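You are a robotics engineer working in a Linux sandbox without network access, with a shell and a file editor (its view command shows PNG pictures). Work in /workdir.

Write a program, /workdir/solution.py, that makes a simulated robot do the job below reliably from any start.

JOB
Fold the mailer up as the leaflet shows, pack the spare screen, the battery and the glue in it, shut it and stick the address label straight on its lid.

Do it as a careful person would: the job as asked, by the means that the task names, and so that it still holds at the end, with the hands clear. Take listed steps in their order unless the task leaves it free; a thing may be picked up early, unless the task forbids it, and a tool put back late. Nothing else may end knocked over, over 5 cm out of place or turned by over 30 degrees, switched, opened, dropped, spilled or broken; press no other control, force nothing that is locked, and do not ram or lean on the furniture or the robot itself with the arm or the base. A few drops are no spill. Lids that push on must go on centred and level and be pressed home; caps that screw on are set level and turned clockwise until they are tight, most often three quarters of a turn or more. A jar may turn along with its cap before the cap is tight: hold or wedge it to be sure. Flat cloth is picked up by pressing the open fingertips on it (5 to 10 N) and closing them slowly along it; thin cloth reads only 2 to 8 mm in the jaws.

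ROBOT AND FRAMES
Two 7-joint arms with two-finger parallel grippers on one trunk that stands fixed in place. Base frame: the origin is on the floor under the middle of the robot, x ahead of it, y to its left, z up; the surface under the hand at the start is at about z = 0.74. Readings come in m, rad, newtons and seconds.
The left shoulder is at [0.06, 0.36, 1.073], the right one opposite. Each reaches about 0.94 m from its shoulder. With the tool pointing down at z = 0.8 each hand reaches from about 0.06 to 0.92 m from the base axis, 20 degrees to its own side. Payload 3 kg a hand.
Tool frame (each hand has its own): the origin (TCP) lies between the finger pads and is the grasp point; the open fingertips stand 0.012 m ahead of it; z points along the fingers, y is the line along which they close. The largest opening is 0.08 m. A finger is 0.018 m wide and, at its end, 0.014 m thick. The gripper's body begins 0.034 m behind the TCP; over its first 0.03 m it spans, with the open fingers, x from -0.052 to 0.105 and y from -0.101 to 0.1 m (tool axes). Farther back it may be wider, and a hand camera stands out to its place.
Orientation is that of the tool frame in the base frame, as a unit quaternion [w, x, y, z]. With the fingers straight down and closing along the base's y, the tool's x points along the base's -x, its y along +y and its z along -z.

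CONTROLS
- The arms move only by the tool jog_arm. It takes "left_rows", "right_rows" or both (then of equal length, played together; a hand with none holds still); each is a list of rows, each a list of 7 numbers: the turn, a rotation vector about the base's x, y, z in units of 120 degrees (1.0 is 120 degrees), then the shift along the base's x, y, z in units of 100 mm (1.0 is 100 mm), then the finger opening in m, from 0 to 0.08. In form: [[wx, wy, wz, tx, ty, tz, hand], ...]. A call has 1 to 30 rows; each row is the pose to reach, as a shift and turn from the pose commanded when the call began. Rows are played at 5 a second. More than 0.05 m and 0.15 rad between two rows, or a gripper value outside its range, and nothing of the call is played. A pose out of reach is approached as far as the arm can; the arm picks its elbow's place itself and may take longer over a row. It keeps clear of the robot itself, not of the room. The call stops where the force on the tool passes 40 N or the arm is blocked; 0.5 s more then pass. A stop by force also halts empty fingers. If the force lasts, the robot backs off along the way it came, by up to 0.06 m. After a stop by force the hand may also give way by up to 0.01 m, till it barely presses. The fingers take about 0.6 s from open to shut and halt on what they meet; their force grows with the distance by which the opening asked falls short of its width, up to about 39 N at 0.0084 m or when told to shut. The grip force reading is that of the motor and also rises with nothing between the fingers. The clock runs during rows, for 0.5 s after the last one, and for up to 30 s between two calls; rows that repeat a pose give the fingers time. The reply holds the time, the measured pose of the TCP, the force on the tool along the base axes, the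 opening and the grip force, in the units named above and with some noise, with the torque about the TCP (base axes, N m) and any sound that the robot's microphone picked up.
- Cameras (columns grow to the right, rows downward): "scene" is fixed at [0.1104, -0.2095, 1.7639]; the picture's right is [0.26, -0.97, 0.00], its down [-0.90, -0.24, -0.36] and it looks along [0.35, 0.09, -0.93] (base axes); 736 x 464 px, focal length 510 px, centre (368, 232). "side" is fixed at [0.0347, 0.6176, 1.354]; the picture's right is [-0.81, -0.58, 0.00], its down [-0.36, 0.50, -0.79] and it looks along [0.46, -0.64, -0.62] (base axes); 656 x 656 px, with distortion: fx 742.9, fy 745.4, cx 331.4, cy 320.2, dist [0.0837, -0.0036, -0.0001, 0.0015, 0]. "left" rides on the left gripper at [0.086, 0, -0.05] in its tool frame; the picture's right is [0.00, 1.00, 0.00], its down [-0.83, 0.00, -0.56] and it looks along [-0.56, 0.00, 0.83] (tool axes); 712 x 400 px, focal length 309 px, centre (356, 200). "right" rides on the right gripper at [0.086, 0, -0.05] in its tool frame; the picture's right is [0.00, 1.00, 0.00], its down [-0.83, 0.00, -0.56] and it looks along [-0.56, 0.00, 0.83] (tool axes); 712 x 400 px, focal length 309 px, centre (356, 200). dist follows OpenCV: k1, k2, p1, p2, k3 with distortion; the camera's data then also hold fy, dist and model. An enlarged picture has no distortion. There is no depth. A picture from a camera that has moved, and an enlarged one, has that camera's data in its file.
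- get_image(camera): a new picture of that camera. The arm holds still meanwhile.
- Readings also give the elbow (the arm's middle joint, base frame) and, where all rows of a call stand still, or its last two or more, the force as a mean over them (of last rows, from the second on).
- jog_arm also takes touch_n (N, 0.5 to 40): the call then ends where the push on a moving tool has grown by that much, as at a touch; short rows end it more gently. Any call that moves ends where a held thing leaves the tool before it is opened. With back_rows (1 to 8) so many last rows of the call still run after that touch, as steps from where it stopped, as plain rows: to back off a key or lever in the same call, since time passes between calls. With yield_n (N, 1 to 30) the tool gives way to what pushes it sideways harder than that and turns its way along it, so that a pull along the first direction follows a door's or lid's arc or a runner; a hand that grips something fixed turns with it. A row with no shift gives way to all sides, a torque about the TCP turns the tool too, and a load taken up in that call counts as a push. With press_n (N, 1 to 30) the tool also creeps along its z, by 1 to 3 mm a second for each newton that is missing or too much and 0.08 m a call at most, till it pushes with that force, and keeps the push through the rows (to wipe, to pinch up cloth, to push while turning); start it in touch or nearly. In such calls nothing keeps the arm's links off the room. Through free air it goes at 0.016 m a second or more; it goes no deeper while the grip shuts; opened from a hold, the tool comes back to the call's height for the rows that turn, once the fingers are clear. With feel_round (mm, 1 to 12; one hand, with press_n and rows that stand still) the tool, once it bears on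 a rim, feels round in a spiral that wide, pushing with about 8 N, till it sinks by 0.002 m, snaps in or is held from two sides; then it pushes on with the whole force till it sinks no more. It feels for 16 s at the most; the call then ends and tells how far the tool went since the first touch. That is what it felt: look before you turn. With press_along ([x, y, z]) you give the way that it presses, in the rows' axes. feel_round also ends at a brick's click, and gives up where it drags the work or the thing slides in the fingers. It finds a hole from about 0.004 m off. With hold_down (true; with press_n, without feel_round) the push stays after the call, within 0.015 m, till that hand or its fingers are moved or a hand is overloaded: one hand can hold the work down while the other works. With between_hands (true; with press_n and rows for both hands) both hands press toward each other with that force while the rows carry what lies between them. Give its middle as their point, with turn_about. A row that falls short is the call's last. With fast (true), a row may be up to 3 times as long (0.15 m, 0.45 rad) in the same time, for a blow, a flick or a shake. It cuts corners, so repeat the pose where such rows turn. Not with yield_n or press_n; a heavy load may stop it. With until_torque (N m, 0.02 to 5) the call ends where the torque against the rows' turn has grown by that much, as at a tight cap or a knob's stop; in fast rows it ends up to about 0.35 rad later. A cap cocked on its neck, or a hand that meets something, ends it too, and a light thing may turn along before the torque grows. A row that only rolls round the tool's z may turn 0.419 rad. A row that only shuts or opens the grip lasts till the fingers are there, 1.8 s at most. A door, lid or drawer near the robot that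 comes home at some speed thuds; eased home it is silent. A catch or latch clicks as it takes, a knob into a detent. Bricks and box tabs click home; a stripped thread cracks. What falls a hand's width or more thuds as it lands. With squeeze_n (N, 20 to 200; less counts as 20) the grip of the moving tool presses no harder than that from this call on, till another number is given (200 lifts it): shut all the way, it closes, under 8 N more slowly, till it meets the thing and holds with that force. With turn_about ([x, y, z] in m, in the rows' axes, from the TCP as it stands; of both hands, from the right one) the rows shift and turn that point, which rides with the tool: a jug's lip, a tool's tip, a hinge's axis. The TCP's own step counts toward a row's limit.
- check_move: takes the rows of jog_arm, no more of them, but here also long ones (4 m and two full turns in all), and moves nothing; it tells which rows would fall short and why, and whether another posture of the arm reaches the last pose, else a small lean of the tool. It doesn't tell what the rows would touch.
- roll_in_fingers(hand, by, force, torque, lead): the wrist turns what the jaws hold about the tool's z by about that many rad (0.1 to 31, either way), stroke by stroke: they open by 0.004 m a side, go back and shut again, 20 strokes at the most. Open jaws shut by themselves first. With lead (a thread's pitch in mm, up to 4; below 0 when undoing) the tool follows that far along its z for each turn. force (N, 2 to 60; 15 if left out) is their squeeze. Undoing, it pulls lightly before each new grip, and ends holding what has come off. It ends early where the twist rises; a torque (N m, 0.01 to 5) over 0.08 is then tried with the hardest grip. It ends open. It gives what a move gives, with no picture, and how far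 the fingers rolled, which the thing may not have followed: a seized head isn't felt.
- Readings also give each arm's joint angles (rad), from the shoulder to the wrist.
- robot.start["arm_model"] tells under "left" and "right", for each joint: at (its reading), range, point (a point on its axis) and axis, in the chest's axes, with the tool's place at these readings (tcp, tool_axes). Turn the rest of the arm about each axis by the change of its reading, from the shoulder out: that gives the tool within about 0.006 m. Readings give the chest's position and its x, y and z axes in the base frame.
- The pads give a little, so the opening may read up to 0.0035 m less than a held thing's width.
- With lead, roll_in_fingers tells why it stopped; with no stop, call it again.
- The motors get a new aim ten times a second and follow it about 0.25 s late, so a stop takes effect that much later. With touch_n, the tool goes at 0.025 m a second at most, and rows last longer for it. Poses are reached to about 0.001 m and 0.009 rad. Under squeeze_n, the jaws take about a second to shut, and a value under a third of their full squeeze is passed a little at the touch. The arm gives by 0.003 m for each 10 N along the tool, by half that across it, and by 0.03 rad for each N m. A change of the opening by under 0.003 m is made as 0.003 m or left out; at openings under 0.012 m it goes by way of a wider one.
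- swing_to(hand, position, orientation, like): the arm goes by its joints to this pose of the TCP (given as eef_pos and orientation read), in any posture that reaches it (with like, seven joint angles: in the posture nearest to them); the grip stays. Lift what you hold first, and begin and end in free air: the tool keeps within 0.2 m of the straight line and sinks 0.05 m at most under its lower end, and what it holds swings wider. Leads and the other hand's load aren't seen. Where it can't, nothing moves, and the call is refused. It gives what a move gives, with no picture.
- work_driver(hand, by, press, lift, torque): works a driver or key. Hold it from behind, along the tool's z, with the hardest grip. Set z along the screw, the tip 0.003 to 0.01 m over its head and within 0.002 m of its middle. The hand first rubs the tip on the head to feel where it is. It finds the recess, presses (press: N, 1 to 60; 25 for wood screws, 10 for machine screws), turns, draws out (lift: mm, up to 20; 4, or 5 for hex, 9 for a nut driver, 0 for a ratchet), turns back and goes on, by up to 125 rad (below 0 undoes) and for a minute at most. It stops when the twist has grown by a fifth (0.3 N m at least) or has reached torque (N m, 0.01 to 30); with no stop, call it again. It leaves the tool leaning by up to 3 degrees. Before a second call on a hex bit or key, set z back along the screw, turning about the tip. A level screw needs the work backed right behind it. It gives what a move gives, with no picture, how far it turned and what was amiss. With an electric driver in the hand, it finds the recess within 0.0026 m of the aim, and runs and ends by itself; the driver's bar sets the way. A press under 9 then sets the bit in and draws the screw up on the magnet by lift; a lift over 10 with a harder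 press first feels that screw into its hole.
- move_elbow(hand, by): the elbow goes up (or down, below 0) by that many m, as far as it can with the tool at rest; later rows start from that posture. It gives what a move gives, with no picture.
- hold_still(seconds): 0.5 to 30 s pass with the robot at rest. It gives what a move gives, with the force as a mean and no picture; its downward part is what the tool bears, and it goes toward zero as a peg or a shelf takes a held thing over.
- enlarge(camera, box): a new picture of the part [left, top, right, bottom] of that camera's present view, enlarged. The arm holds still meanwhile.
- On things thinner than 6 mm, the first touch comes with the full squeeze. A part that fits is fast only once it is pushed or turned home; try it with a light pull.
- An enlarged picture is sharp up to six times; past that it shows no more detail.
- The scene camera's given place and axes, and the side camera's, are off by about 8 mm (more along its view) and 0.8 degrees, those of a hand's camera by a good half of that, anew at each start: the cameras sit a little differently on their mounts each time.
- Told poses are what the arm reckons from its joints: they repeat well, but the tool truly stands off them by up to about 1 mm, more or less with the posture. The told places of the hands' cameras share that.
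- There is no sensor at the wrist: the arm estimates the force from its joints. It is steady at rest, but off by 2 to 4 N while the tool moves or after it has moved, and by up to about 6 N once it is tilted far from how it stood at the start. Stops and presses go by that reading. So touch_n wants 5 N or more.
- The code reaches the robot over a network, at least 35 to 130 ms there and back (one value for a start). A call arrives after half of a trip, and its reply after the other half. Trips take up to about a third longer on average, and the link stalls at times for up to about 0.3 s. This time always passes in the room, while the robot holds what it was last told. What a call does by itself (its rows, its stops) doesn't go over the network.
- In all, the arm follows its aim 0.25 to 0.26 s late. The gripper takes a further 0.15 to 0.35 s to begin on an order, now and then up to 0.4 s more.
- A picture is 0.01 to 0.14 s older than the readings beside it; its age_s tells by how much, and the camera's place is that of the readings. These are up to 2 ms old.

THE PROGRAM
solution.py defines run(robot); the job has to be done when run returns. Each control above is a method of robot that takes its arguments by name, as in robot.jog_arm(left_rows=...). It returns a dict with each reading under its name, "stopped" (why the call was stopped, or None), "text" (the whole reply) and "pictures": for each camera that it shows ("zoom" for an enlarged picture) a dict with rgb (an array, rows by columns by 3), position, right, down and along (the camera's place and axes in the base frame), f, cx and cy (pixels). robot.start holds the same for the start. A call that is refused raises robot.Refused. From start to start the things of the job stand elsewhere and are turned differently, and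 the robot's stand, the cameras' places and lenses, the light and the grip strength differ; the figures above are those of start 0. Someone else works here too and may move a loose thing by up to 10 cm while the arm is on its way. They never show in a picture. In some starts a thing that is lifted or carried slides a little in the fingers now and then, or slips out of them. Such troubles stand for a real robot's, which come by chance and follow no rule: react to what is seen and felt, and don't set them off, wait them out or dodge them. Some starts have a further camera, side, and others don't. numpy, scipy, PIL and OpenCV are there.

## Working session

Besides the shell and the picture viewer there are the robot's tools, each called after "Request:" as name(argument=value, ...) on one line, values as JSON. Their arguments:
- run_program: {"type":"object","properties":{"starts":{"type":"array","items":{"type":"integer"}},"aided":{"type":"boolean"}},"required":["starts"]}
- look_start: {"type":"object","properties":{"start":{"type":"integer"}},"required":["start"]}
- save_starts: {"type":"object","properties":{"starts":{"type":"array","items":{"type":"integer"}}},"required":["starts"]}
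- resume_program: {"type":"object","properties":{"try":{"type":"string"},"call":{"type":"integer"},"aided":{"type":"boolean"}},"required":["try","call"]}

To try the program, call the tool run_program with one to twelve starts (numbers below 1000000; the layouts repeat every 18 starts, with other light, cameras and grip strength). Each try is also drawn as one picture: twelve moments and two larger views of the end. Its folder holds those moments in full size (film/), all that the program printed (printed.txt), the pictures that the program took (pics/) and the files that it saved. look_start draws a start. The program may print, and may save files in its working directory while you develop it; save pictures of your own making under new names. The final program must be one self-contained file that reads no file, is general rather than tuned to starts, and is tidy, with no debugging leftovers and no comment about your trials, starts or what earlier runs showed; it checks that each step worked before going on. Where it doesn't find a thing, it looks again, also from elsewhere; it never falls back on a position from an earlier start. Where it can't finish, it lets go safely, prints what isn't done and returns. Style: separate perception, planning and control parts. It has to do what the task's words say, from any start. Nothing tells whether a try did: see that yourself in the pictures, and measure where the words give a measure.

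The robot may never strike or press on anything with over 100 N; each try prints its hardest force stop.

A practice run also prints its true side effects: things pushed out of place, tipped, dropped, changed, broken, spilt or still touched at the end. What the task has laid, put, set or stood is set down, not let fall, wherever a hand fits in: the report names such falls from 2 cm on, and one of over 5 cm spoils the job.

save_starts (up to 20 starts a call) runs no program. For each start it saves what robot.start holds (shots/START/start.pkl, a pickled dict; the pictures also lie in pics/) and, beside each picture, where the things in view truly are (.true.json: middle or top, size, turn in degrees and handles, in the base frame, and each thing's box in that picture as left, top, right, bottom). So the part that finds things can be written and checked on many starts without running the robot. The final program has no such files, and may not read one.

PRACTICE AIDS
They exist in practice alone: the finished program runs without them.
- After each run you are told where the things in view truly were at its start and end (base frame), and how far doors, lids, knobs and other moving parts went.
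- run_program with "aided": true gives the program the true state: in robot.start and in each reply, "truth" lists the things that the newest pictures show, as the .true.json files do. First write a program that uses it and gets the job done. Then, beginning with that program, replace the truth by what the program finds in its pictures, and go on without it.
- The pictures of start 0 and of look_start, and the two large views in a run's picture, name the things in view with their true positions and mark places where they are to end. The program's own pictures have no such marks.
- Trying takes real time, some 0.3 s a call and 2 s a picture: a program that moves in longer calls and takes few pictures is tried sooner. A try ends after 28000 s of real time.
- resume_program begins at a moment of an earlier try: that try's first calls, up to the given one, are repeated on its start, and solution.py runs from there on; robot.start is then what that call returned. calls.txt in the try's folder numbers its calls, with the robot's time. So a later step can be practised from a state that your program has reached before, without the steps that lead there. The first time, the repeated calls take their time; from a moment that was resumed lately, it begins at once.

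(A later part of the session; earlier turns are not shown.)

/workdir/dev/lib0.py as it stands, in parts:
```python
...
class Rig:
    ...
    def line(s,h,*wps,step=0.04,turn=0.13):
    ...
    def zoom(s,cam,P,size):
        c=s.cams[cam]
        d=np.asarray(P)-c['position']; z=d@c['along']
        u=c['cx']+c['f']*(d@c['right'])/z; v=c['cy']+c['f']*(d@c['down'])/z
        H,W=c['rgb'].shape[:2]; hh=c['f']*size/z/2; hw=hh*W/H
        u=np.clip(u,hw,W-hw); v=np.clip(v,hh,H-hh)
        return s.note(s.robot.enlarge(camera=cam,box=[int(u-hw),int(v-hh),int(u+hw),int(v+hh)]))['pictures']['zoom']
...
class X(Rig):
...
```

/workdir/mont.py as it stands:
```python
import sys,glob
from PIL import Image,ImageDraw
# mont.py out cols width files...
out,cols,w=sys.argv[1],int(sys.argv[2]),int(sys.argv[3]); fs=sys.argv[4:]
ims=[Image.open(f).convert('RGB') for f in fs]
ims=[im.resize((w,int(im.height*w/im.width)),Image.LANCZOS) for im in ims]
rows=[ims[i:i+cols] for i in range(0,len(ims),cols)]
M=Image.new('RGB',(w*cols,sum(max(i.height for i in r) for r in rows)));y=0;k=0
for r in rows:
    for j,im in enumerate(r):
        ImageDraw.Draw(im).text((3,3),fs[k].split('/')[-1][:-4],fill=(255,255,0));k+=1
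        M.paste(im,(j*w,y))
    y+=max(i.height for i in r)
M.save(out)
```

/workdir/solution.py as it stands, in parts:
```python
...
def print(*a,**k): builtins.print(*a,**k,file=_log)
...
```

```bash
mkdir -p /workdir/src /workdir/exp; cd /workdir; cat > src/a_geometry.py <<'EOF'
"""Folds a mailer from its flat blank, packs it, shuts it and sticks the address label on its lid.

Lengths are in mm and angles in degrees. The world frame is the robot's base frame, raised to the table top.
The mailer's frame lies in the middle of its floor, with x toward its right wall and y toward its back wall.
"""
import heapq
import itertools
from collections import namedtuple

import cv2
import numpy as np
from scipy import ndimage
from scipy.spatial.transform import Rotation

# ======================================================================================================
# Geometry
# ======================================================================================================

EX, EY, EZ = np.eye(3)
TABLE_TOP = np.array([0.0, 0.0, 0.74])
HANDS = ('left', 'right')
OTHER = {'left': 'right', 'right': 'left'}
SIGN = {'left': -1, 'right': 1}


class Trouble(Exception):
    """A step has gone wrong."""


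def vec(*values):
    return np.array(values, float)


def sin(angle):
    return np.sin(np.radians(angle))


def cos(angle):
    return np.cos(np.radians(angle))


def norm(v):
    return float(np.linalg.norm(v))


def unit(v):
    return np.asarray(v, float) / norm(v)


def wrap(angle, period=360):
    return (angle + period / 2) % period - period / 2


def turn(axis, angle=1.0):
    """The rotation by angle * |axis| about axis."""
    return cv2.Rodrigues(np.radians(angle * np.asarray(axis, float)))[0]


def turn_between(a, b):
    """The rotation vector that takes the axes a to the axes b."""
    return np.degrees(Rotation.from_matrix(b @ a.T).as_rotvec())


def heading(angle):
    return vec(cos(angle), sin(angle), 0)


def lean(toward, angle):
    return EZ * cos(angle) + unit(toward) * sin(angle)


def rectangle(x0, x1, y0, y1):
    return [(x0, y0), (x1, y0), (x1, y1), (x0, y1)]


class Pose(namedtuple('Pose', 'tip axes opening')):
    """A hand in the world: the point between its fingertips, its tool axes and its opening."""

    def moved(self, shift):
        return self._replace(tip=self.tip + shift)

    def opened(self, opening):
        return self._replace(opening=opening)


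class Frame:
    """An upright frame on the table. Mirrored in x, it lets one routine serve either side of the mailer."""

    def __init__(self, x=0.0, y=0.0, yaw=0.0, mirror=1):
        self.origin, self.yaw = vec(x, y, 0), yaw
        self.axes = turn(EZ, yaw) @ np.diag([mirror, 1.0, 1.0])

    def side(self, hand):
        return Frame(*self.origin[:2], self.yaw, SIGN[hand])

    def point(self, p):
        return np.asarray(p, float) @ self.axes.T + self.origin

    def local(self, p):
        return (np.asarray(p, float) - self.origin) @ self.axes

    def pose(self, tip, up, camera, opening):
        """up leads from the fingertips to the wrist, camera to the side on which the hand's camera rides."""
        z = -self.axes @ unit(up)
        x = self.axes @ camera
        x = unit(x - z * (x @ z))
        return Pose(self.point(tip), np.c_[x, np.cross(z, x), z], opening)

    def shift(self, pose, *by):
        return pose.moved(self.axes @ vec(*by))


WORLD = Frame()
EOF
cat > src/e_rig.py <<'EOF'


# ======================================================================================================
# Control: the arms
# ======================================================================================================

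class Rig:
    """Moves the hands through poses and takes pictures."""
    TIP_AHEAD = 12.0
    MAX_ROWS = 30

    def __init__(self, robot):
        self.robot = robot
        self.reply = robot.hold_still(seconds=0.5)
        self.aim = {hand: self.measured(hand) for hand in HANDS}

    def measured(self, hand):
        w, x, y, z = self.reply[hand + '_orientation']
        axes = Rotation.from_quat([x, y, z, w]).as_matrix()
        tcp = (np.array(self.reply[hand + '_eef_pos']) - TABLE_TOP) * 1000
        return Pose(tcp + self.TIP_AHEAD * axes[:, 2], axes, np.clip(self.reply[hand + '_opening'] * 1000, 0, 80))

    def force(self, hand):
        return np.array(self.reply[hand + '_contact_force'])

    def joints(self, hand):
        return list(self.reply[hand + '_joint angles'])

    def tcp(self, pose):
        return pose.tip - self.TIP_AHEAD * pose.axes[:, 2]

    def rows(self, hand, path):
        start = self.aim[hand]
        return [[*map(float, turn_between(start.axes, pose.axes) / 120),
                 *map(float, (self.tcp(pose) - self.tcp(start)) / 100), float(pose.opening) / 1000] for pose in path]

    def sampled(self, hand, poses, step):
        """The way through the poses, cut into pieces that are short enough for one row each."""
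        path, last = [], self.aim[hand]
        for pose in poses:
            spin = turn_between(last.axes, pose.axes)
            count = max(1, int(np.ceil(max(norm(pose.tip - last.tip) / step, norm(spin) / 7.5) - 1e-9)))
            path += [Pose(last.tip + (pose.tip - last.tip) * k / count, turn(spin, k / count) @ last.axes, pose.opening)
                     for k in range(1, count + 1)]
            last = pose
        return path

    def move(self, step=40, **named):
        """Takes a list of poses for either hand or both, and options of jog_arm. Tells whether a click was heard."""
        paths = {hand: self.sampled(hand, named.pop(hand), step) for hand in HANDS if hand in named}
        count = max(map(len, paths.values()))
        paths = {hand: path + path[-1:] * (count - len(path)) for hand, path in paths.items()}
        clicked, interruptions = False, 0
        while any(paths.values()):
            rows = {hand + '_rows': self.rows(hand, path[:self.MAX_ROWS]) for hand, path in paths.items()}
            self.reply = self.robot.jog_arm(**rows, **named)
            clicked |= 'click' in self.reply['text']
            stopped = self.reply['stopped'] or ('out of reach' in self.reply['text'] and 'out of reach')
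            if stopped:
                paths = self.after_stop(paths, stopped)
                interruptions += 1
                if 'touch_n' in named:
                    break
                if 'left the tool' not in stopped or interruptions > 4:
                    raise Trouble('a move was stopped: ' + stopped)
                continue
            for hand, path in paths.items():
                self.aim[hand] = path[:self.MAX_ROWS][-1]
                paths[hand] = path[self.MAX_ROWS:]
        return clicked

    def after_stop(self, paths, stopped):
        """Takes the aims from where the hands stand and returns what is left of the paths."""
        for hand in paths:
            self.aim[hand] = self.measured(hand)
        done = min(range(min(self.MAX_ROWS, *map(len, paths.values()))),
                   key=lambda i: sum(norm(path[i].tip - self.aim[hand].tip) for hand, path in paths.items()))
        return {hand: path[done:] for hand, path in paths.items()}

    def go(self, hand, *poses, **options):
        return self.move(**{hand: list(poses)}, **options)

    def wait(self, seconds):
        self.reply = self.robot.hold_still(seconds=seconds)

    def picture(self, camera):
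        return self.robot.get_image(camera=camera)['pictures'][camera]
EOF
cat > exp/survey.py <<'EOF'
def run(robot):
    g=Rig(robot)
    g.move(**{h:[g.aim[h]._replace(tip=g.aim[h].tip*vec(1,1,0)+vec(0,0,400)),WORLD.pose((380,-SIGN[h]*300,450),lean(EX,10),-EX,80)] for h in HANDS})
    for c in ('left','right','scene'): g.picture(c)
    print(g.joints('left'),g.joints('right'))
EOF
cat src/a_geometry.py src/e_rig.py exp/survey.py > solution.py; python3 -m py_compile solution.py
```

```text
(no output)
```

Request:
run_program(starts=[0,1,2,3,4,5,6,7,8])

```text
start 0: the program ran to its end; ended at 5 s after 5 calls; force stops 0; side effects: none; picture: runs/095_start0/film.png
truly, at the start (base frame, m): mailer middle [0.383, -0.259, 0.741], turned -79.0 degrees; spare screen middle [0.617, 0.084, 0.748], turned 152.0 degrees; mailer inside top [0.387, -0.258, 0.743], turned -79.0 degrees; battery middle [0.368, 0.312, 0.748], turned -76.0 degrees; glue middle [0.512, 0.228, 0.749], turned -170.0 degrees; address label middle [0.559, -0.475, 0.815], turned -72.0 degrees; mailer right lid wing middle [0.56, -0.327, 0.741], turned to 0.0 degrees (shut 90.0, open 0.0); mailer right back ear middle [0.482, -0.348, 0.741], turned to 0.0 degrees (shut 90.0, open 0.0); mailer lid middle [0.542, -0.228, 0.741], turned to -0.0 degrees (shut 90.0, open 0.0); label feeder middle [0.598, -0.463, 0.777], turned -72.0 degrees; mailer tuck flap middle [0.616, -0.214, 0.741], turned to -0.0 degrees (shut 90.0, open 0.0); mailer back wall middle [0.463, -0.243, 0.741], turned to -0.0 degrees (shut 90.0, open 0.0); mailer right outer wall middle [0.406, -0.378, 0.741], turned to -0.0 degrees (shut 90.0, open 0.0); mailer right wall top middle [0.413, -0.413,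 0.741], turned to -0.0 degrees (shut 90.0, open 0.0); mailer left lid wing middle [0.522, -0.13, 0.741], turned to 0.0 degrees (shut 90.0, open 0.0); mailer right inner wall middle [0.419, -0.447, 0.741], turned to -0.0 degrees (shut 90.0, open 0.0)
truly, at the end (base frame, m): mailer middle [0.383, -0.259, 0.741], turned -79.0 degrees; spare screen middle [0.617, 0.084, 0.748], turned 152.0 degrees; mailer inside top [0.387, -0.258, 0.743], turned -79.0 degrees; battery middle [0.368, 0.312, 0.748], turned -76.0 degrees; glue middle [0.512, 0.228, 0.749], turned -170.0 degrees; address label middle [0.559, -0.475, 0.815], turned -72.0 degrees
truly, parts that move: mailer right lid wing turns from 90 (shut) to 0 (open) degrees: 0 at the start, 0 to 0 on the way, 0 at the end; mailer right back ear turns from 90 (shut) to 0 (open) degrees: 0 at the start, 0 to 0 on the way, 0 at the end; mailer lid turns from 90 (shut) to 0 (open) degrees: -0 at the start, -0 to -0 on the way, -0 at the end; mailer tuck flap turns from 90 (shut) to 0 (open) degrees: -0 at the start, -0 to -0 on the way, -0 at the end; mailer back wall turns from 90 (shut) to 0 (open) degrees: -0 at the start, -0 to -0 on the way, -0 at the end; mailer right outer wall turns from 90 (shut) to 0 (open) degrees: -0 at the start, -0 to -0 on the way, -0 at the end; mailer right wall top turns from 90 (shut) to 0 (open) degrees: -0 at the start, -0 to -0 on the way, -0 at the end; mailer left lid wing turns from 90 (shut) to 0 (open) degrees: 0 at the start, 0 to 0 on the way, 0 at the end
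[0.386, -0.623, -0.162, 2.29, -0.049, 1.637, 0.262] [0.105, -0.614, 0.047, 2.288, 0.049, 1.642, 0.14]

start 1: the program ran to its end; ended at 4 s after 5 calls; force stops 0; side effects: none; picture: runs/095_start1/film.png
truly, at the start (base frame, m): mailer middle [0.484, -0.069, 0.741], turned -106.0 degrees; spare screen middle [0.687, 0.115, 0.748], turned 41.0 degrees; mailer inside top [0.488, -0.07, 0.743], turned -106.0 degrees; battery middle [0.476, 0.242, 0.748], turned 47.0 degrees; glue middle [0.771, 0.228, 0.749], turned 178.0 degrees; address label middle [0.508, -0.504, 0.815], turned -70.0 degrees; mailer left inner wall middle [0.538, 0.115, 0.741], turned to -0.0 degrees (shut 90.0, open 0.0); mailer left wall top middle [0.528, 0.081, 0.741], turned to -0.0 degrees (shut 90.0, open 0.0); mailer left outer wall middle [0.518, 0.047, 0.741], turned to -0.0 degrees (shut 90.0, open 0.0); mailer left front ear middle [0.437, 0.056, 0.741], turned to -0.0 degrees (shut 90.0, open 0.0); mailer right wall top middle [0.44, -0.219, 0.741], turned to -0.0 degrees (shut 90.0, open 0.0); mailer right back ear middle [0.531, -0.194, 0.741], turned to 0.0 degrees (shut 90.0, open 0.0); mailer right inner wall middle [0.43, -0.253, 0.741], turned to -0.0 degrees (shut 90.0, open 0.0); mailer right outer wall middle [0.45, -0.185, 0.741], turned to -0.0 degrees (shut 90.0, open 0.0); mailer left back ear middle [0.591, 0.01, 0.741], turned to 0.0 degrees (shut 90.0, open 0.0); mailer right lid wing middle [0.61, -0.211, 0.741], turned to 0.0 degrees (shut 90.0, open 0.0)
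truly, at the end (base frame, m): mailer middle [0.484, -0.069, 0.741], turned -106.0 degrees; spare screen middle [0.687, 0.115, 0.748], turned 41.0 degrees; mailer inside top [0.488, -0.07, 0.743], turned -106.0 degrees; battery middle [0.476, 0.242, 0.748], turned 47.0 degrees; glue middle [0.771, 0.228, 0.749], turned 178.0 degrees; address label middle [0.508, -0.504, 0.815], turned -70.0 degrees
truly, parts that move: mailer left inner wall turns from 90 (shut) to 0 (open) degrees: -0 at the start, -0 to -0 on the way, -0 at the end; mailer left wall top turns from 90 (shut) to 0 (open) degrees: -0 at the start, -0 to -0 on the way, -0 at the end; mailer left outer wall turns from 90 (shut) to 0 (open) degrees: -0 at the start, -0 to -0 on the way, -0 at the end; mailer left front ear turns from 90 (shut) to 0 (open) degrees: -0 at the start, -0 to -0 on the way, -0 at the end; mailer right wall top turns from 90 (shut) to 0 (open) degrees: -0 at the start, -0 to -0 on the way, -0 at the end; mailer right back ear turns from 90 (shut) to 0 (open) degrees: 0 at the start, 0 to 0 on the way, 0 at the end; mailer right inner wall turns from 90 (shut) to 0 (open) degrees: -0 at the start, -0 to -0 on the way, -0 at the end; mailer right outer wall turns from 90 (shut) to 0 (open) degrees: -0 at the start, -0 to -0 on the way, -0 at the end
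[0.209, -0.618, -0.033, 2.292, 0.017, 1.632, 0.183] [0.093, -0.614, 0.051, 2.29, 0.056, 1.637, 0.127]

start 2: the program ran to its end; ended at 4 s after 5 calls; force stops 0; side effects: none; picture: runs/095_start2/film.png
truly, at the start (base frame, m): mailer middle [0.545, -0.087, 0.741], turned -106.0 degrees; spare screen middle [0.489, 0.268, 0.748], turned -91.0 degrees; mailer inside top [0.549, -0.088, 0.743], turned -106.0 degrees; battery middle [0.759, 0.155, 0.748], turned 168.0 degrees; glue middle [0.662, 0.393, 0.749], turned 37.0 degrees; address label middle [0.553, -0.402, 0.815], turned -57.0 degrees; mailer right wall top middle [0.502, -0.238, 0.741], turned to -0.0 degrees (shut 90.0, open 0.0); mailer right outer wall middle [0.512, -0.203, 0.741], turned to -0.0 degrees (shut 90.0, open 0.0); mailer right inner wall middle [0.493, -0.271, 0.741], turned to -0.0 degrees (shut 90.0, open 0.0); mailer right back ear middle [0.593, -0.211, 0.741], turned to 0.0 degrees (shut 90.0, open 0.0); label feeder middle [0.587, -0.379, 0.777], turned -57.0 degrees; mailer right front ear middle [0.439, -0.167, 0.741], turned to -0.0 degrees (shut 90.0, open 0.0); mailer right lid wing middle [0.672, -0.228, 0.741], turned to 0.0 degrees (shut 90.0, open 0.0); mailer back wall middle [0.624, -0.109, 0.741], turned to -0.0 degrees (shut 90.0, open 0.0); mailer front wall middle [0.467, -0.065, 0.741], turned to 0.0 degrees (shut 90.0, open 0.0); mailer lid middle [0.7, -0.131, 0.741], turned to -0.0 degrees (shut 90.0, open 0.0)
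truly, at the end (base frame, m): mailer middle [0.545, -0.087, 0.741], turned -106.0 degrees; spare screen middle [0.489, 0.268, 0.748], turned -91.0 degrees; mailer inside top [0.549, -0.088, 0.743], turned -106.0 degrees; battery middle [0.759, 0.155, 0.748], turned 168.0 degrees; glue middle [0.662, 0.393, 0.749], turned 37.0 degrees; address label middle [0.553, -0.402, 0.815], turned -57.0 degrees
truly, parts that move: mailer right wall top turns from 90 (shut) to 0 (open) degrees: -0 at the start, -0 to -0 on the way, -0 at the end; mailer right outer wall turns from 90 (shut) to 0 (open) degrees: -0 at the start, -0 to -0 on the way, -0 at the end; mailer right inner wall turns from 90 (shut) to 0 (open) degrees: -0 at the start, -0 to -0 on the way, -0 at the end; mailer right back ear turns from 90 (shut) to 0 (open) degrees: 0 at the start, 0 to 0 on the way, 0 at the end; mailer right front ear turns from 90 (shut) to 0 (open) degrees: -0 at the start, -0 to -0 on the way, -0 at the end; mailer right lid wing turns from 90 (shut) to 0 (open) degrees: 0 at the start, 0 to 0 on the way, 0 at the end; mailer back wall turns from 90 (shut) to 0 (open) degrees: -0 at the start, -0 to -0 on the way, -0 at the end; mailer front wall turns from 90 (shut) to 0 (open) degrees: 0 at the start, 0 to 0 on the way, 0 at the end
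[0.101, -0.614, 0.047, 2.29, 0.054, 1.637, 0.134] [0.152, -0.616, 0.009, 2.292, 0.037, 1.635, 0.157]

start 3: the program ran to its end; ended at 4 s after 5 calls; force stops 0; side effects: none; picture: runs/095_start3/film.png
truly, at the start (base frame, m): mailer middle [0.685, -0.036, 0.741], turned 130.0 degrees; spare screen middle [0.485, 0.183, 0.748], turned 38.0 degrees; mailer inside top [0.682, -0.039, 0.743], turned 130.0 degrees; battery middle [0.709, 0.174, 0.748], turned -41.0 degrees; glue middle [0.554, 0.331, 0.749], turned -89.0 degrees; address label middle [0.53, -0.467, 0.815], turned -95.0 degrees; mailer tuck flap middle [0.502, -0.188, 0.741], turned to -0.0 degrees (shut 90.0, open 0.0); mailer lid middle [0.561, -0.139, 0.741], turned to -0.0 degrees (shut 90.0, open 0.0); mailer left lid wing middle [0.626, -0.216, 0.741], turned to 0.0 degrees (shut 90.0, open 0.0); mailer right lid wing middle [0.497, -0.061, 0.741], turned to 0.0 degrees (shut 90.0, open 0.0); mailer back wall middle [0.622, -0.088, 0.741], turned to -0.0 degrees (shut 90.0, open 0.0); mailer left back ear middle [0.692, -0.169, 0.741], turned to 0.0 degrees (shut 90.0, open 0.0); mailer right inner wall middle [0.563, 0.112, 0.741], turned to -0.0 degrees (shut 90.0, open 0.0); mailer right back ear middle [0.556, -0.005, 0.741], turned to 0.0 degrees (shut 90.0, open 0.0); mailer right wall top middle [0.585, 0.085, 0.741], turned to -0.0 degrees (shut 90.0, open 0.0); mailer right outer wall middle [0.608, 0.057, 0.741], turned to -0.0 degrees (shut 90.0, open 0.0)
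truly, at the end (base frame, m): mailer middle [0.685, -0.036, 0.741], turned 130.0 degrees; spare screen middle [0.485, 0.183, 0.748], turned 38.0 degrees; mailer inside top [0.682, -0.039, 0.743], turned 130.0 degrees; battery middle [0.709, 0.174, 0.748], turned -41.0 degrees; glue middle [0.554, 0.331, 0.749], turned -89.0 degrees; address label middle [0.53, -0.467, 0.815], turned -95.0 degrees
truly, parts that move: mailer tuck flap turns from 90 (shut) to 0 (open) degrees: -0 at the start, -0 to -0 on the way, -0 at the end; mailer lid turns from 90 (shut) to 0 (open) degrees: -0 at the start, -0 to -0 on the way, -0 at the end; mailer left lid wing turns from 90 (shut) to 0 (open) degrees: 0 at the start, 0 to 0 on the way, 0 at the end; mailer right lid wing turns from 90 (shut) to 0 (open) degrees: 0 at the start, 0 to 0 on the way, 0 at the end; mailer back wall turns from 90 (shut) to 0 (open) degrees: -0 at the start, -0 to -0 on the way, -0 at the end; mailer left back ear turns from 90 (shut) to 0 (open) degrees: 0 at the start, 0 to 0 on the way, 0 at the end; mailer right inner wall turns from 90 (shut) to 0 (open) degrees: -0 at the start, -0 to -0 on the way, -0 at the end; mailer right back ear turns from 90 (shut) to 0 (open) degrees: 0 at the start, 0 to 0 on the way, 0 at the end
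[0.143, -0.614, 0.017, 2.29, 0.038, 1.635, 0.155] [0.194, -0.62, -0.019, 2.293, 0.017, 1.63, 0.175]

start 4: the program ran to its end; ended at 5 s after 5 calls; force stops 0; side effects: none; picture: runs/095_start4/film.png
truly, at the start (base frame, m): mailer middle [0.56, -0.055, 0.741], turned -9.0 degrees; spare screen middle [0.46, 0.245, 0.748], turned 136.0 degrees; mailer inside top [0.56, -0.051, 0.743], turned -9.0 degrees; battery middle [0.589, 0.327, 0.748], turned 67.0 degrees; glue middle [0.672, 0.209, 0.749], turned -19.0 degrees; address label middle [0.508, -0.436, 0.815], turned -61.0 degrees; mailer left front ear middle [0.443, -0.118, 0.741], turned to -0.0 degrees (shut 90.0, open 0.0); mailer front wall middle [0.547, -0.135, 0.741], turned to 0.0 degrees (shut 90.0, open 0.0); mailer left outer wall middle [0.44, -0.037, 0.741], turned to -0.0 degrees (shut 90.0, open 0.0); mailer left wall top middle [0.405, -0.031, 0.741], turned to -0.0 degrees (shut 90.0, open 0.0); mailer right front ear middle [0.653, -0.15, 0.741], turned to -0.0 degrees (shut 90.0, open 0.0); mailer tuck flap middle [0.596, 0.18, 0.741], turned to -0.0 degrees (shut 90.0, open 0.0); mailer left inner wall middle [0.37, -0.026, 0.741], turned to -0.0 degrees (shut 90.0, open 0.0); mailer left lid wing middle [0.485, 0.119, 0.741], turned to 0.0 degrees (shut 90.0, open 0.0); mailer left back ear middle [0.467, 0.04, 0.741], turned to 0.0 degrees (shut 90.0, open 0.0); mailer lid middle [0.584, 0.104, 0.741], turned to -0.0 degrees (shut 90.0, open 0.0)
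truly, at the end (base frame, m): mailer middle [0.56, -0.055, 0.741], turned -9.0 degrees; spare screen middle [0.46, 0.245, 0.748], turned 136.0 degrees; mailer inside top [0.56, -0.051, 0.743], turned -9.0 degrees; battery middle [0.589, 0.327, 0.748], turned 67.0 degrees; glue middle [0.672, 0.209, 0.749], turned -19.0 degrees; address label middle [0.508, -0.436, 0.815], turned -61.0 degrees
truly, parts that move: mailer left front ear turns from 90 (shut) to 0 (open) degrees: -0 at the start, -0 to -0 on the way, -0 at the end; mailer front wall turns from 90 (shut) to 0 (open) degrees: 0 at the start, 0 to 0 on the way, 0 at the end; mailer left outer wall turns from 90 (shut) to 0 (open) degrees: -0 at the start, -0 to -0 on the way, -0 at the end; mailer left wall top turns from 90 (shut) to 0 (open) degrees: -0 at the start, -0 to -0 on the way, -0 at the end; mailer right front ear turns from 90 (shut) to 0 (open) degrees: -0 at the start, -0 to -0 on the way, -0 at the end; mailer tuck flap turns from 90 (shut) to 0 (open) degrees: -0 at the start, -0 to -0 on the way, -0 at the end; mailer left inner wall turns from 90 (shut) to 0 (open) degrees: -0 at the start, -0 to -0 on the way, -0 at the end; mailer left lid wing turns from 90 (shut) to 0 (open) degrees: 0 at the start, 0 to 0 on the way, 0 at the end
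[0.141, -0.618, 0.017, 2.292, 0.037, 1.634, 0.152] [0.257, -0.611, -0.065, 2.286, -0.003, 1.637, 0.206]

start 5: the program ran to its end; ended at 5 s after 5 calls; force stops 0; side effects: none; picture: runs/095_start5/film.png
truly, at the start (base frame, m): mailer middle [0.67, -0.112, 0.741], turned 68.0 degrees; spare screen middle [0.399, 0.184, 0.748], turned -177.0 degrees; mailer inside top [0.666, -0.111, 0.743], turned 68.0 degrees; battery middle [0.572, 0.224, 0.748], turned 61.0 degrees; glue middle [0.724, 0.252, 0.749], turned 98.0 degrees; address label middle [0.578, -0.385, 0.815], turned -112.0 degrees; label feeder middle [0.616, -0.401, 0.777], turned -112.0 degrees; mailer left wall top middle [0.611, -0.258, 0.741], turned to -0.0 degrees (shut 90.0, open 0.0); mailer left inner wall middle [0.598, -0.29, 0.741], turned to -0.0 degrees (shut 90.0, open 0.0); mailer left outer wall middle [0.624, -0.224, 0.741], turned to -0.0 degrees (shut 90.0, open 0.0); mailer left front ear middle [0.704, -0.241, 0.741], turned to -0.0 degrees (shut 90.0, open 0.0); mailer right inner wall middle [0.742, 0.065, 0.741], turned to -0.0 degrees (shut 90.0, open 0.0); mailer right lid wing middle [0.559, 0.041, 0.741], turned to 0.0 degrees (shut 90.0, open 0.0); mailer left back ear middle [0.556, -0.181, 0.741], turned to 0.0 degrees (shut 90.0, open 0.0); mailer right back ear middle [0.636, 0.016, 0.741], turned to 0.0 degrees (shut 90.0, open 0.0); mailer right wall top middle [0.729, 0.033, 0.741], turned to -0.0 degrees (shut 90.0, open 0.0)
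truly, at the end (base frame, m): mailer middle [0.67, -0.112, 0.741], turned 68.0 degrees; spare screen middle [0.399, 0.184, 0.748], turned -177.0 degrees; mailer inside top [0.666, -0.111, 0.743], turned 68.0 degrees; battery middle [0.572, 0.224, 0.748], turned 61.0 degrees; glue middle [0.724, 0.252, 0.749], turned 98.0 degrees; address label middle [0.578, -0.385, 0.815], turned -112.0 degrees
truly, parts that move: mailer left wall top turns from 90 (shut) to 0 (open) degrees: -0 at the start, -0 to -0 on the way, -0 at the end; mailer left inner wall turns from 90 (shut) to 0 (open) degrees: -0 at the start, -0 to -0 on the way, -0 at the end; mailer left outer wall turns from 90 (shut) to 0 (open) degrees: -0 at the start, -0 to -0 on the way, -0 at the end; mailer left front ear turns from 90 (shut) to 0 (open) degrees: -0 at the start, -0 to -0 on the way, -0 at the end; mailer right inner wall turns from 90 (shut) to 0 (open) degrees: -0 at the start, -0 to -0 on the way, -0 at the end; mailer right lid wing turns from 90 (shut) to 0 (open) degrees: 0 at the start, 0 to 0 on the way, 0 at the end; mailer left back ear turns from 90 (shut) to 0 (open) degrees: 0 at the start, 0 to 0 on the way, 0 at the end; mailer right back ear turns from 90 (shut) to 0 (open) degrees: 0 at the start, 0 to 0 on the way, 0 at the end
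[0.112, -0.614, 0.042, 2.29, 0.047, 1.637, 0.141] [0.094, -0.613, 0.051, 2.286, 0.056, 1.641, 0.131]

start 6: the program ran to its end; ended at 5 s after 5 calls; force stops 0; side effects: none; picture: runs/095_start6/film.png
truly, at the start (base frame, m): mailer middle [0.531, -0.107, 0.741], turned -126.0 degrees; spare screen middle [0.491, 0.115, 0.748], turned -160.0 degrees; mailer inside top [0.534, -0.109, 0.743], turned -126.0 degrees; battery middle [0.584, 0.305, 0.748], turned 9.0 degrees; glue middle [0.658, 0.202, 0.749], turned 57.0 degrees; address label middle [0.657, -0.429, 0.815], turned -108.0 degrees; mailer right back ear middle [0.532, -0.24, 0.741], turned to 0.0 degrees (shut 90.0, open 0.0); mailer right lid wing middle [0.6, -0.283, 0.741], turned to 0.0 degrees (shut 90.0, open 0.0); mailer back wall middle [0.596, -0.155, 0.741], turned to -0.0 degrees (shut 90.0, open 0.0); mailer lid middle [0.661, -0.203, 0.741], turned to -0.0 degrees (shut 90.0, open 0.0); mailer right outer wall middle [0.459, -0.204, 0.741], turned to -0.0 degrees (shut 90.0, open 0.0); mailer tuck flap middle [0.722, -0.248, 0.741], turned to -0.0 degrees (shut 90.0, open 0.0); mailer right wall top middle [0.438, -0.233, 0.741], turned to -0.0 degrees (shut 90.0, open 0.0); mailer right inner wall middle [0.417, -0.261, 0.741], turned to -0.0 degrees (shut 90.0, open 0.0); mailer left lid wing middle [0.72, -0.121, 0.741], turned to 0.0 degrees (shut 90.0, open 0.0); mailer left back ear middle [0.658, -0.069, 0.741], turned to 0.0 degrees (shut 90.0, open 0.0)
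truly, at the end (base frame, m): mailer middle [0.531, -0.107, 0.741], turned -126.0 degrees; spare screen middle [0.491, 0.115, 0.748], turned -160.0 degrees; mailer inside top [0.534, -0.109, 0.743], turned -126.0 degrees; battery middle [0.584, 0.305, 0.748], turned 9.0 degrees; glue middle [0.658, 0.202, 0.749], turned 57.0 degrees; address label middle [0.657, -0.429, 0.815], turned -108.0 degrees
truly, parts that move: mailer right back ear turns from 90 (shut) to 0 (open) degrees: 0 at the start, 0 to 0 on the way, 0 at the end; mailer right lid wing turns from 90 (shut) to 0 (open) degrees: 0 at the start, 0 to 0 on the way, 0 at the end; mailer back wall turns from 90 (shut) to 0 (open) degrees: -0 at the start, -0 to -0 on the way, -0 at the end; mailer lid turns from 90 (shut) to 0 (open) degrees: -0 at the start, -0 to -0 on the way, -0 at the end; mailer right outer wall turns from 90 (shut) to 0 (open) degrees: -0 at the start, -0 to -0 on the way, -0 at the end; mailer tuck flap turns from 90 (shut) to 0 (open) degrees: -0 at the start, -0 to -0 on the way, -0 at the end; mailer right wall top turns from 90 (shut) to 0 (open) degrees: -0 at the start, -0 to -0 on the way, -0 at the end; mailer right inner wall turns from 90 (shut) to 0 (open) degrees: -0 at the start, -0 to -0 on the way, -0 at the end
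[0.145, -0.609, 0.016, 2.286, 0.037, 1.637, 0.154] [0.131, -0.607, 0.024, 2.285, 0.038, 1.641, 0.148]

start 7: the program ran to its end; ended at 4 s after 5 calls; force stops 0; side effects: none; picture: runs/095_start7/film.png
truly, at the start (base frame, m): mailer middle [0.464, -0.197, 0.741], turned -74.0 degrees; spare screen middle [0.684, 0.207, 0.748], turned 54.0 degrees; mailer inside top [0.467, -0.196, 0.743], turned -74.0 degrees; battery middle [0.449, 0.296, 0.748], turned -163.0 degrees; glue middle [0.647, 0.075, 0.749], turned -172.0 degrees; address label middle [0.627, -0.396, 0.815], turned -88.0 degrees; mailer right outer wall middle [0.497, -0.314, 0.741], turned to -0.0 degrees (shut 90.0, open 0.0); mailer right front ear middle [0.416, -0.322, 0.741], turned to -0.0 degrees (shut 90.0, open 0.0); mailer front wall middle [0.386, -0.22, 0.741], turned to 0.0 degrees (shut 90.0, open 0.0); mailer right wall top middle [0.507, -0.348, 0.741], turned to -0.0 degrees (shut 90.0, open 0.0); mailer right back ear middle [0.57, -0.277, 0.741], turned to 0.0 degrees (shut 90.0, open 0.0); mailer back wall middle [0.542, -0.175, 0.741], turned to -0.0 degrees (shut 90.0, open 0.0); mailer right inner wall middle [0.517, -0.381, 0.741], turned to -0.0 degrees (shut 90.0, open 0.0); mailer left front ear middle [0.357, -0.118, 0.741], turned to -0.0 degrees (shut 90.0, open 0.0); mailer left outer wall middle [0.43, -0.081, 0.741], turned to -0.0 degrees (shut 90.0, open 0.0); mailer right lid wing middle [0.646, -0.249, 0.741], turned to 0.0 degrees (shut 90.0, open 0.0)
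truly, at the end (base frame, m): mailer middle [0.464, -0.197, 0.741], turned -74.0 degrees; spare screen middle [0.684, 0.207, 0.748], turned 54.0 degrees; mailer inside top [0.467, -0.196, 0.743], turned -74.0 degrees; battery middle [0.449, 0.296, 0.748], turned -163.0 degrees; glue middle [0.647, 0.075, 0.749], turned -172.0 degrees; address label middle [0.627, -0.396, 0.815], turned -88.0 degrees
truly, parts that move: mailer right outer wall turns from 90 (shut) to 0 (open) degrees: -0 at the start, -0 to -0 on the way, -0 at the end; mailer right front ear turns from 90 (shut) to 0 (open) degrees: -0 at the start, -0 to -0 on the way, -0 at the end; mailer front wall turns from 90 (shut) to 0 (open) degrees: 0 at the start, 0 to 0 on the way, 0 at the end; mailer right wall top turns from 90 (shut) to 0 (open) degrees: -0 at the start, -0 to -0 on the way, -0 at the end; mailer right back ear turns from 90 (shut) to 0 (open) degrees: 0 at the start, 0 to 0 on the way, 0 at the end; mailer back wall turns from 90 (shut) to 0 (open) degrees: -0 at the start, -0 to -0 on the way, -0 at the end; mailer right inner wall turns from 90 (shut) to 0 (open) degrees: -0 at the start, -0 to -0 on the way, -0 at the end; mailer left front ear turns from 90 (shut) to 0 (open) degrees: -0 at the start, -0 to -0 on the way, -0 at the end
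[0.222, -0.62, -0.04, 2.295, 0.007, 1.632, 0.19] [0.103, -0.616, 0.044, 2.29, 0.052, 1.637, 0.134]

start 8: the program ran to its end; ended at 4 s after 5 calls; force stops 0; side effects: none; picture: runs/095_start8/film.png
truly, at the start (base frame, m): mailer middle [0.467, -0.15, 0.741], turned -29.0 degrees; spare screen middle [0.279, 0.196, 0.748], turned 94.0 degrees; mailer inside top [0.469, -0.147, 0.743], turned -29.0 degrees; battery middle [0.417, 0.206, 0.748], turned 31.0 degrees; glue middle [0.527, 0.197, 0.749], turned -110.0 degrees; address label middle [0.402, -0.449, 0.815], turned -104.0 degrees; mailer right front ear middle [0.522, -0.271, 0.741], turned to -0.0 degrees (shut 90.0, open 0.0); mailer front wall middle [0.428, -0.222, 0.741], turned to 0.0 degrees (shut 90.0, open 0.0); mailer right outer wall middle [0.573, -0.208, 0.741], turned to -0.0 degrees (shut 90.0, open 0.0); mailer tuck flap middle [0.58, 0.058, 0.741], turned to -0.0 degrees (shut 90.0, open 0.0); sealed ampelvo carton middle [0.817, 0.335, 0.791], turned -92.0 degrees; mailer right wall top middle [0.604, -0.225, 0.741], turned to -0.0 degrees (shut 90.0, open 0.0); mailer right inner wall middle [0.635, -0.242, 0.741], turned to -0.0 degrees (shut 90.0, open 0.0); mailer right back ear middle [0.598, -0.131, 0.741], turned to 0.0 degrees (shut 90.0, open 0.0); mailer back wall middle [0.506, -0.079, 0.741], turned to -0.0 degrees (shut 90.0, open 0.0); label feeder middle [0.442, -0.459, 0.777], turned -104.0 degrees
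truly, at the end (base frame, m): mailer middle [0.467, -0.15, 0.741], turned -29.0 degrees; spare screen middle [0.279, 0.196, 0.748], turned 94.0 degrees; mailer inside top [0.469, -0.147, 0.743], turned -29.0 degrees; battery middle [0.417, 0.206, 0.748], turned 31.0 degrees; glue middle [0.527, 0.197, 0.749], turned -110.0 degrees; address label middle [0.402, -0.449, 0.815], turned -104.0 degrees
truly, parts that move: mailer right front ear turns from 90 (shut) to 0 (open) degrees: -0 at the start, -0 to -0 on the way, -0 at the end; mailer front wall turns from 90 (shut) to 0 (open) degrees: 0 at the start, 0 to 0 on the way, 0 at the end; mailer right outer wall turns from 90 (shut) to 0 (open) degrees: -0 at the start, -0 to -0 on the way, -0 at the end; mailer tuck flap turns from 90 (shut) to 0 (open) degrees: -0 at the start, -0 to -0 on the way, -0 at the end; mailer right wall top turns from 90 (shut) to 0 (open) degrees: -0 at the start, -0 to -0 on the way, -0 at the end; mailer right inner wall turns from 90 (shut) to 0 (open) degrees: -0 at the start, -0 to -0 on the way, -0 at the end; mailer right back ear turns from 90 (shut) to 0 (open) degrees: 0 at the start, 0 to 0 on the way, 0 at the end; mailer back wall turns from 90 (shut) to 0 (open) degrees: -0 at the start, -0 to -0 on the way, -0 at the end
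[0.113, -0.62, 0.04, 2.293, 0.045, 1.634, 0.145] [0.105, -0.614, 0.045, 2.288, 0.049, 1.639, 0.136]
```

```bash
cd /workdir; ls runs/095_start0/pics; python3 mont.py pics/m.png 3 600 runs/095_start0/pics/00[123]_*.png runs/095_start8/pics/00[123]_*.png runs/095_start5/pics/00[123]_*.png; cat runs/095_start0/pics/001_left.json
```

```text
000_left.json
000_left.png
000_right.json
000_right.png
000_scene.json
000_scene.png
000_side.json
000_side.png
003_left.json
003_left.png
004_right.json
004_right.png
005_scene.json
005_scene.pngcat: runs/095_start0/pics/001_left.json: No such file or directory
```

View /workdir/pics/m.png

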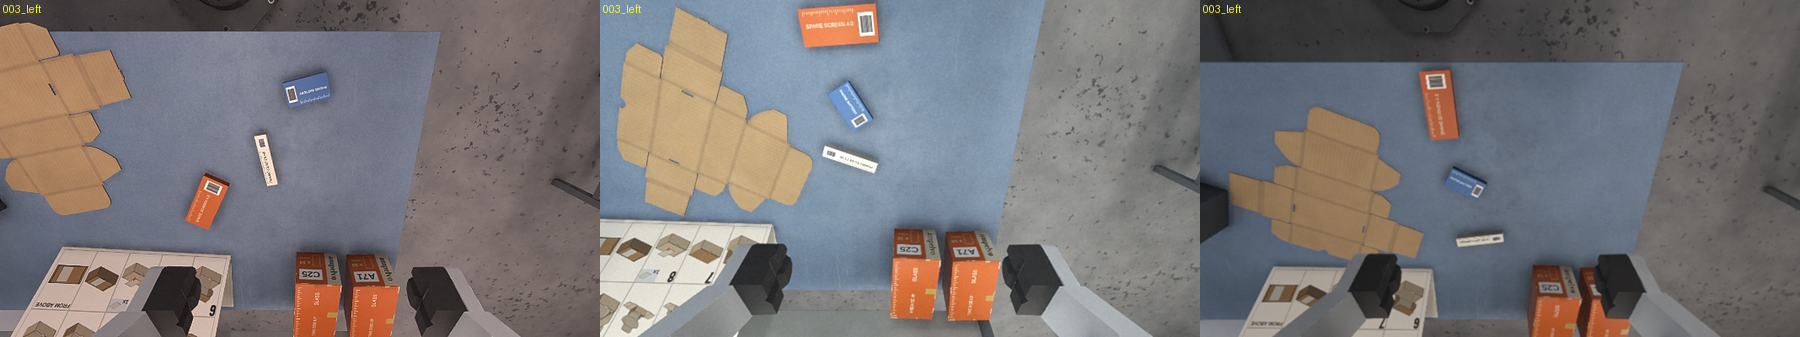

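```bash
cd /workdir; cat runs/095_start0/pics/003_left.json | tr -d '\n '; cat > ld.py <<'EOF'
import json,glob,numpy as np,cv2
def load(path):
    c=json.load(open(path[:-4]+'.json')); c={k:(np.array(v) if isinstance(v,list) else v) for k,v in c.items()}
    c['rgb']=cv2.imread(path)[...,::-1].copy(); return c
def pics(run): return sorted(p for p in glob.glob(f'/workdir/runs/{run}/pics/*.png'))
EOF
cat > top.py <<'EOF'
from ld import *
import sys
tiles=[]
for run in sys.argv[1:]:
    ys=np.arange(0.8,-0.8,-0.003); xs=np.arange(1.05,0.15,-0.003); Y,X=np.meshgrid(ys,xs); P=np.stack([X,Y,0*X+0.74],-1)
    out=np.zeros((*X.shape,3),'u1')
    for name,sel in (('003_left',Y>-0.05),('004_right',Y<=-0.05)):
        c=load(f'runs/{run}/pics/{name}.png'); d=P-c['position']; z=d@c['along']
        w=cv2.remap(c['rgb'],(c['cx']+c['f']*(d@c['right'])/z-.5).astype('f4'),(c['cy']+c['f']*(d@c['down'])/z-.5).astype('f4'),cv2.INTER_LINEAR)
        out[sel]=w[sel]
    for x in np.arange(0.2,1.01,0.2): cv2.line(out,(0,int((1.05-x)/.003)),(999,int((1.05-x)/.003)),(255,255,0),1)
    for y in np.arange(-.6,.61,0.3): cv2.line(out,(int((.8-y)/.003),0),(int((.8-y)/.003),999),(255,255,0),1)
    cv2.putText(out,run,(5,15),0,0.5,(0,255,0)); tiles.append(out[...,::-1])
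while len(tiles)%3: tiles.append(tiles[0]*0)
cv2.imwrite('pics/m.png',np.vstack([np.hstack(tiles[i:i+3]) for i in range(0,len(tiles),3)]))
EOF
python3 top.py 095_start{0..8}
```

```text
{"position":[0.3064,0.2992,1.2665],"right":[0.0019,1.0,-0.0012],"down":[0.9114,-0.0012,0.4116],"along":[0.4116,-0.0018,-0.9114],"f":309.0,"cx":356.0,"cy":200.0,"age_s":0.126}
```

View /workdir/pics/m.png

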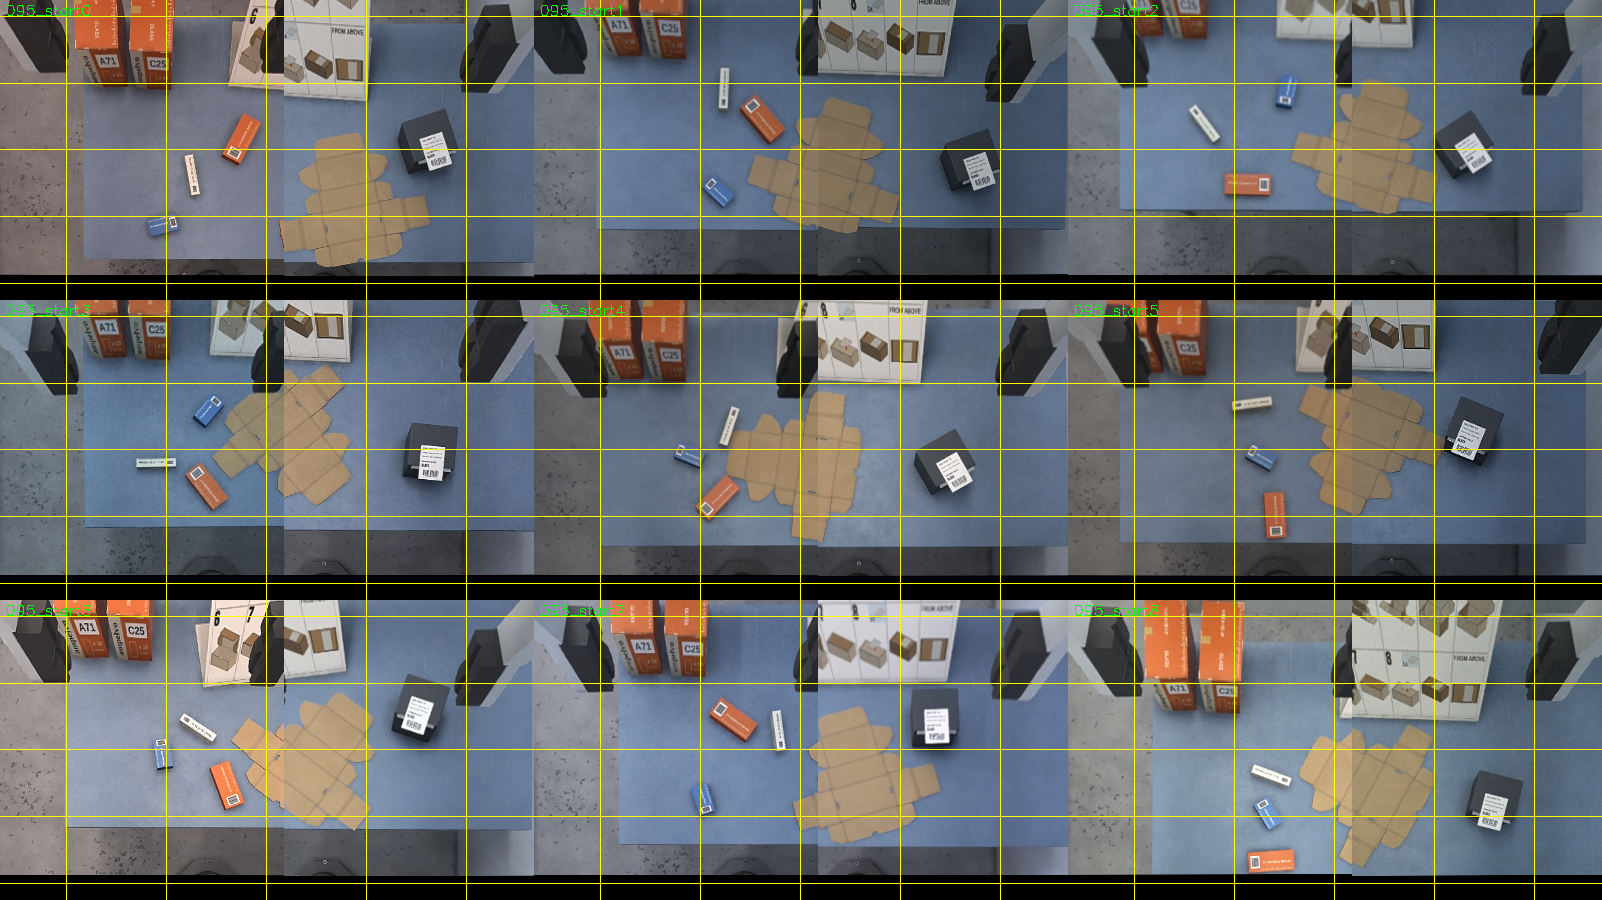

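```bash
cd /workdir; python3 mont.py pics/m.png 3 600 runs/095_start2/pics/005_scene.png runs/095_start8/pics/005_scene.png runs/095_start3/pics/005_scene.png runs/095_start2/pics/003_left.png runs/095_start2/pics/000_side.png runs/095_start8/pics/000_side.png
```

```text
(no output)
```

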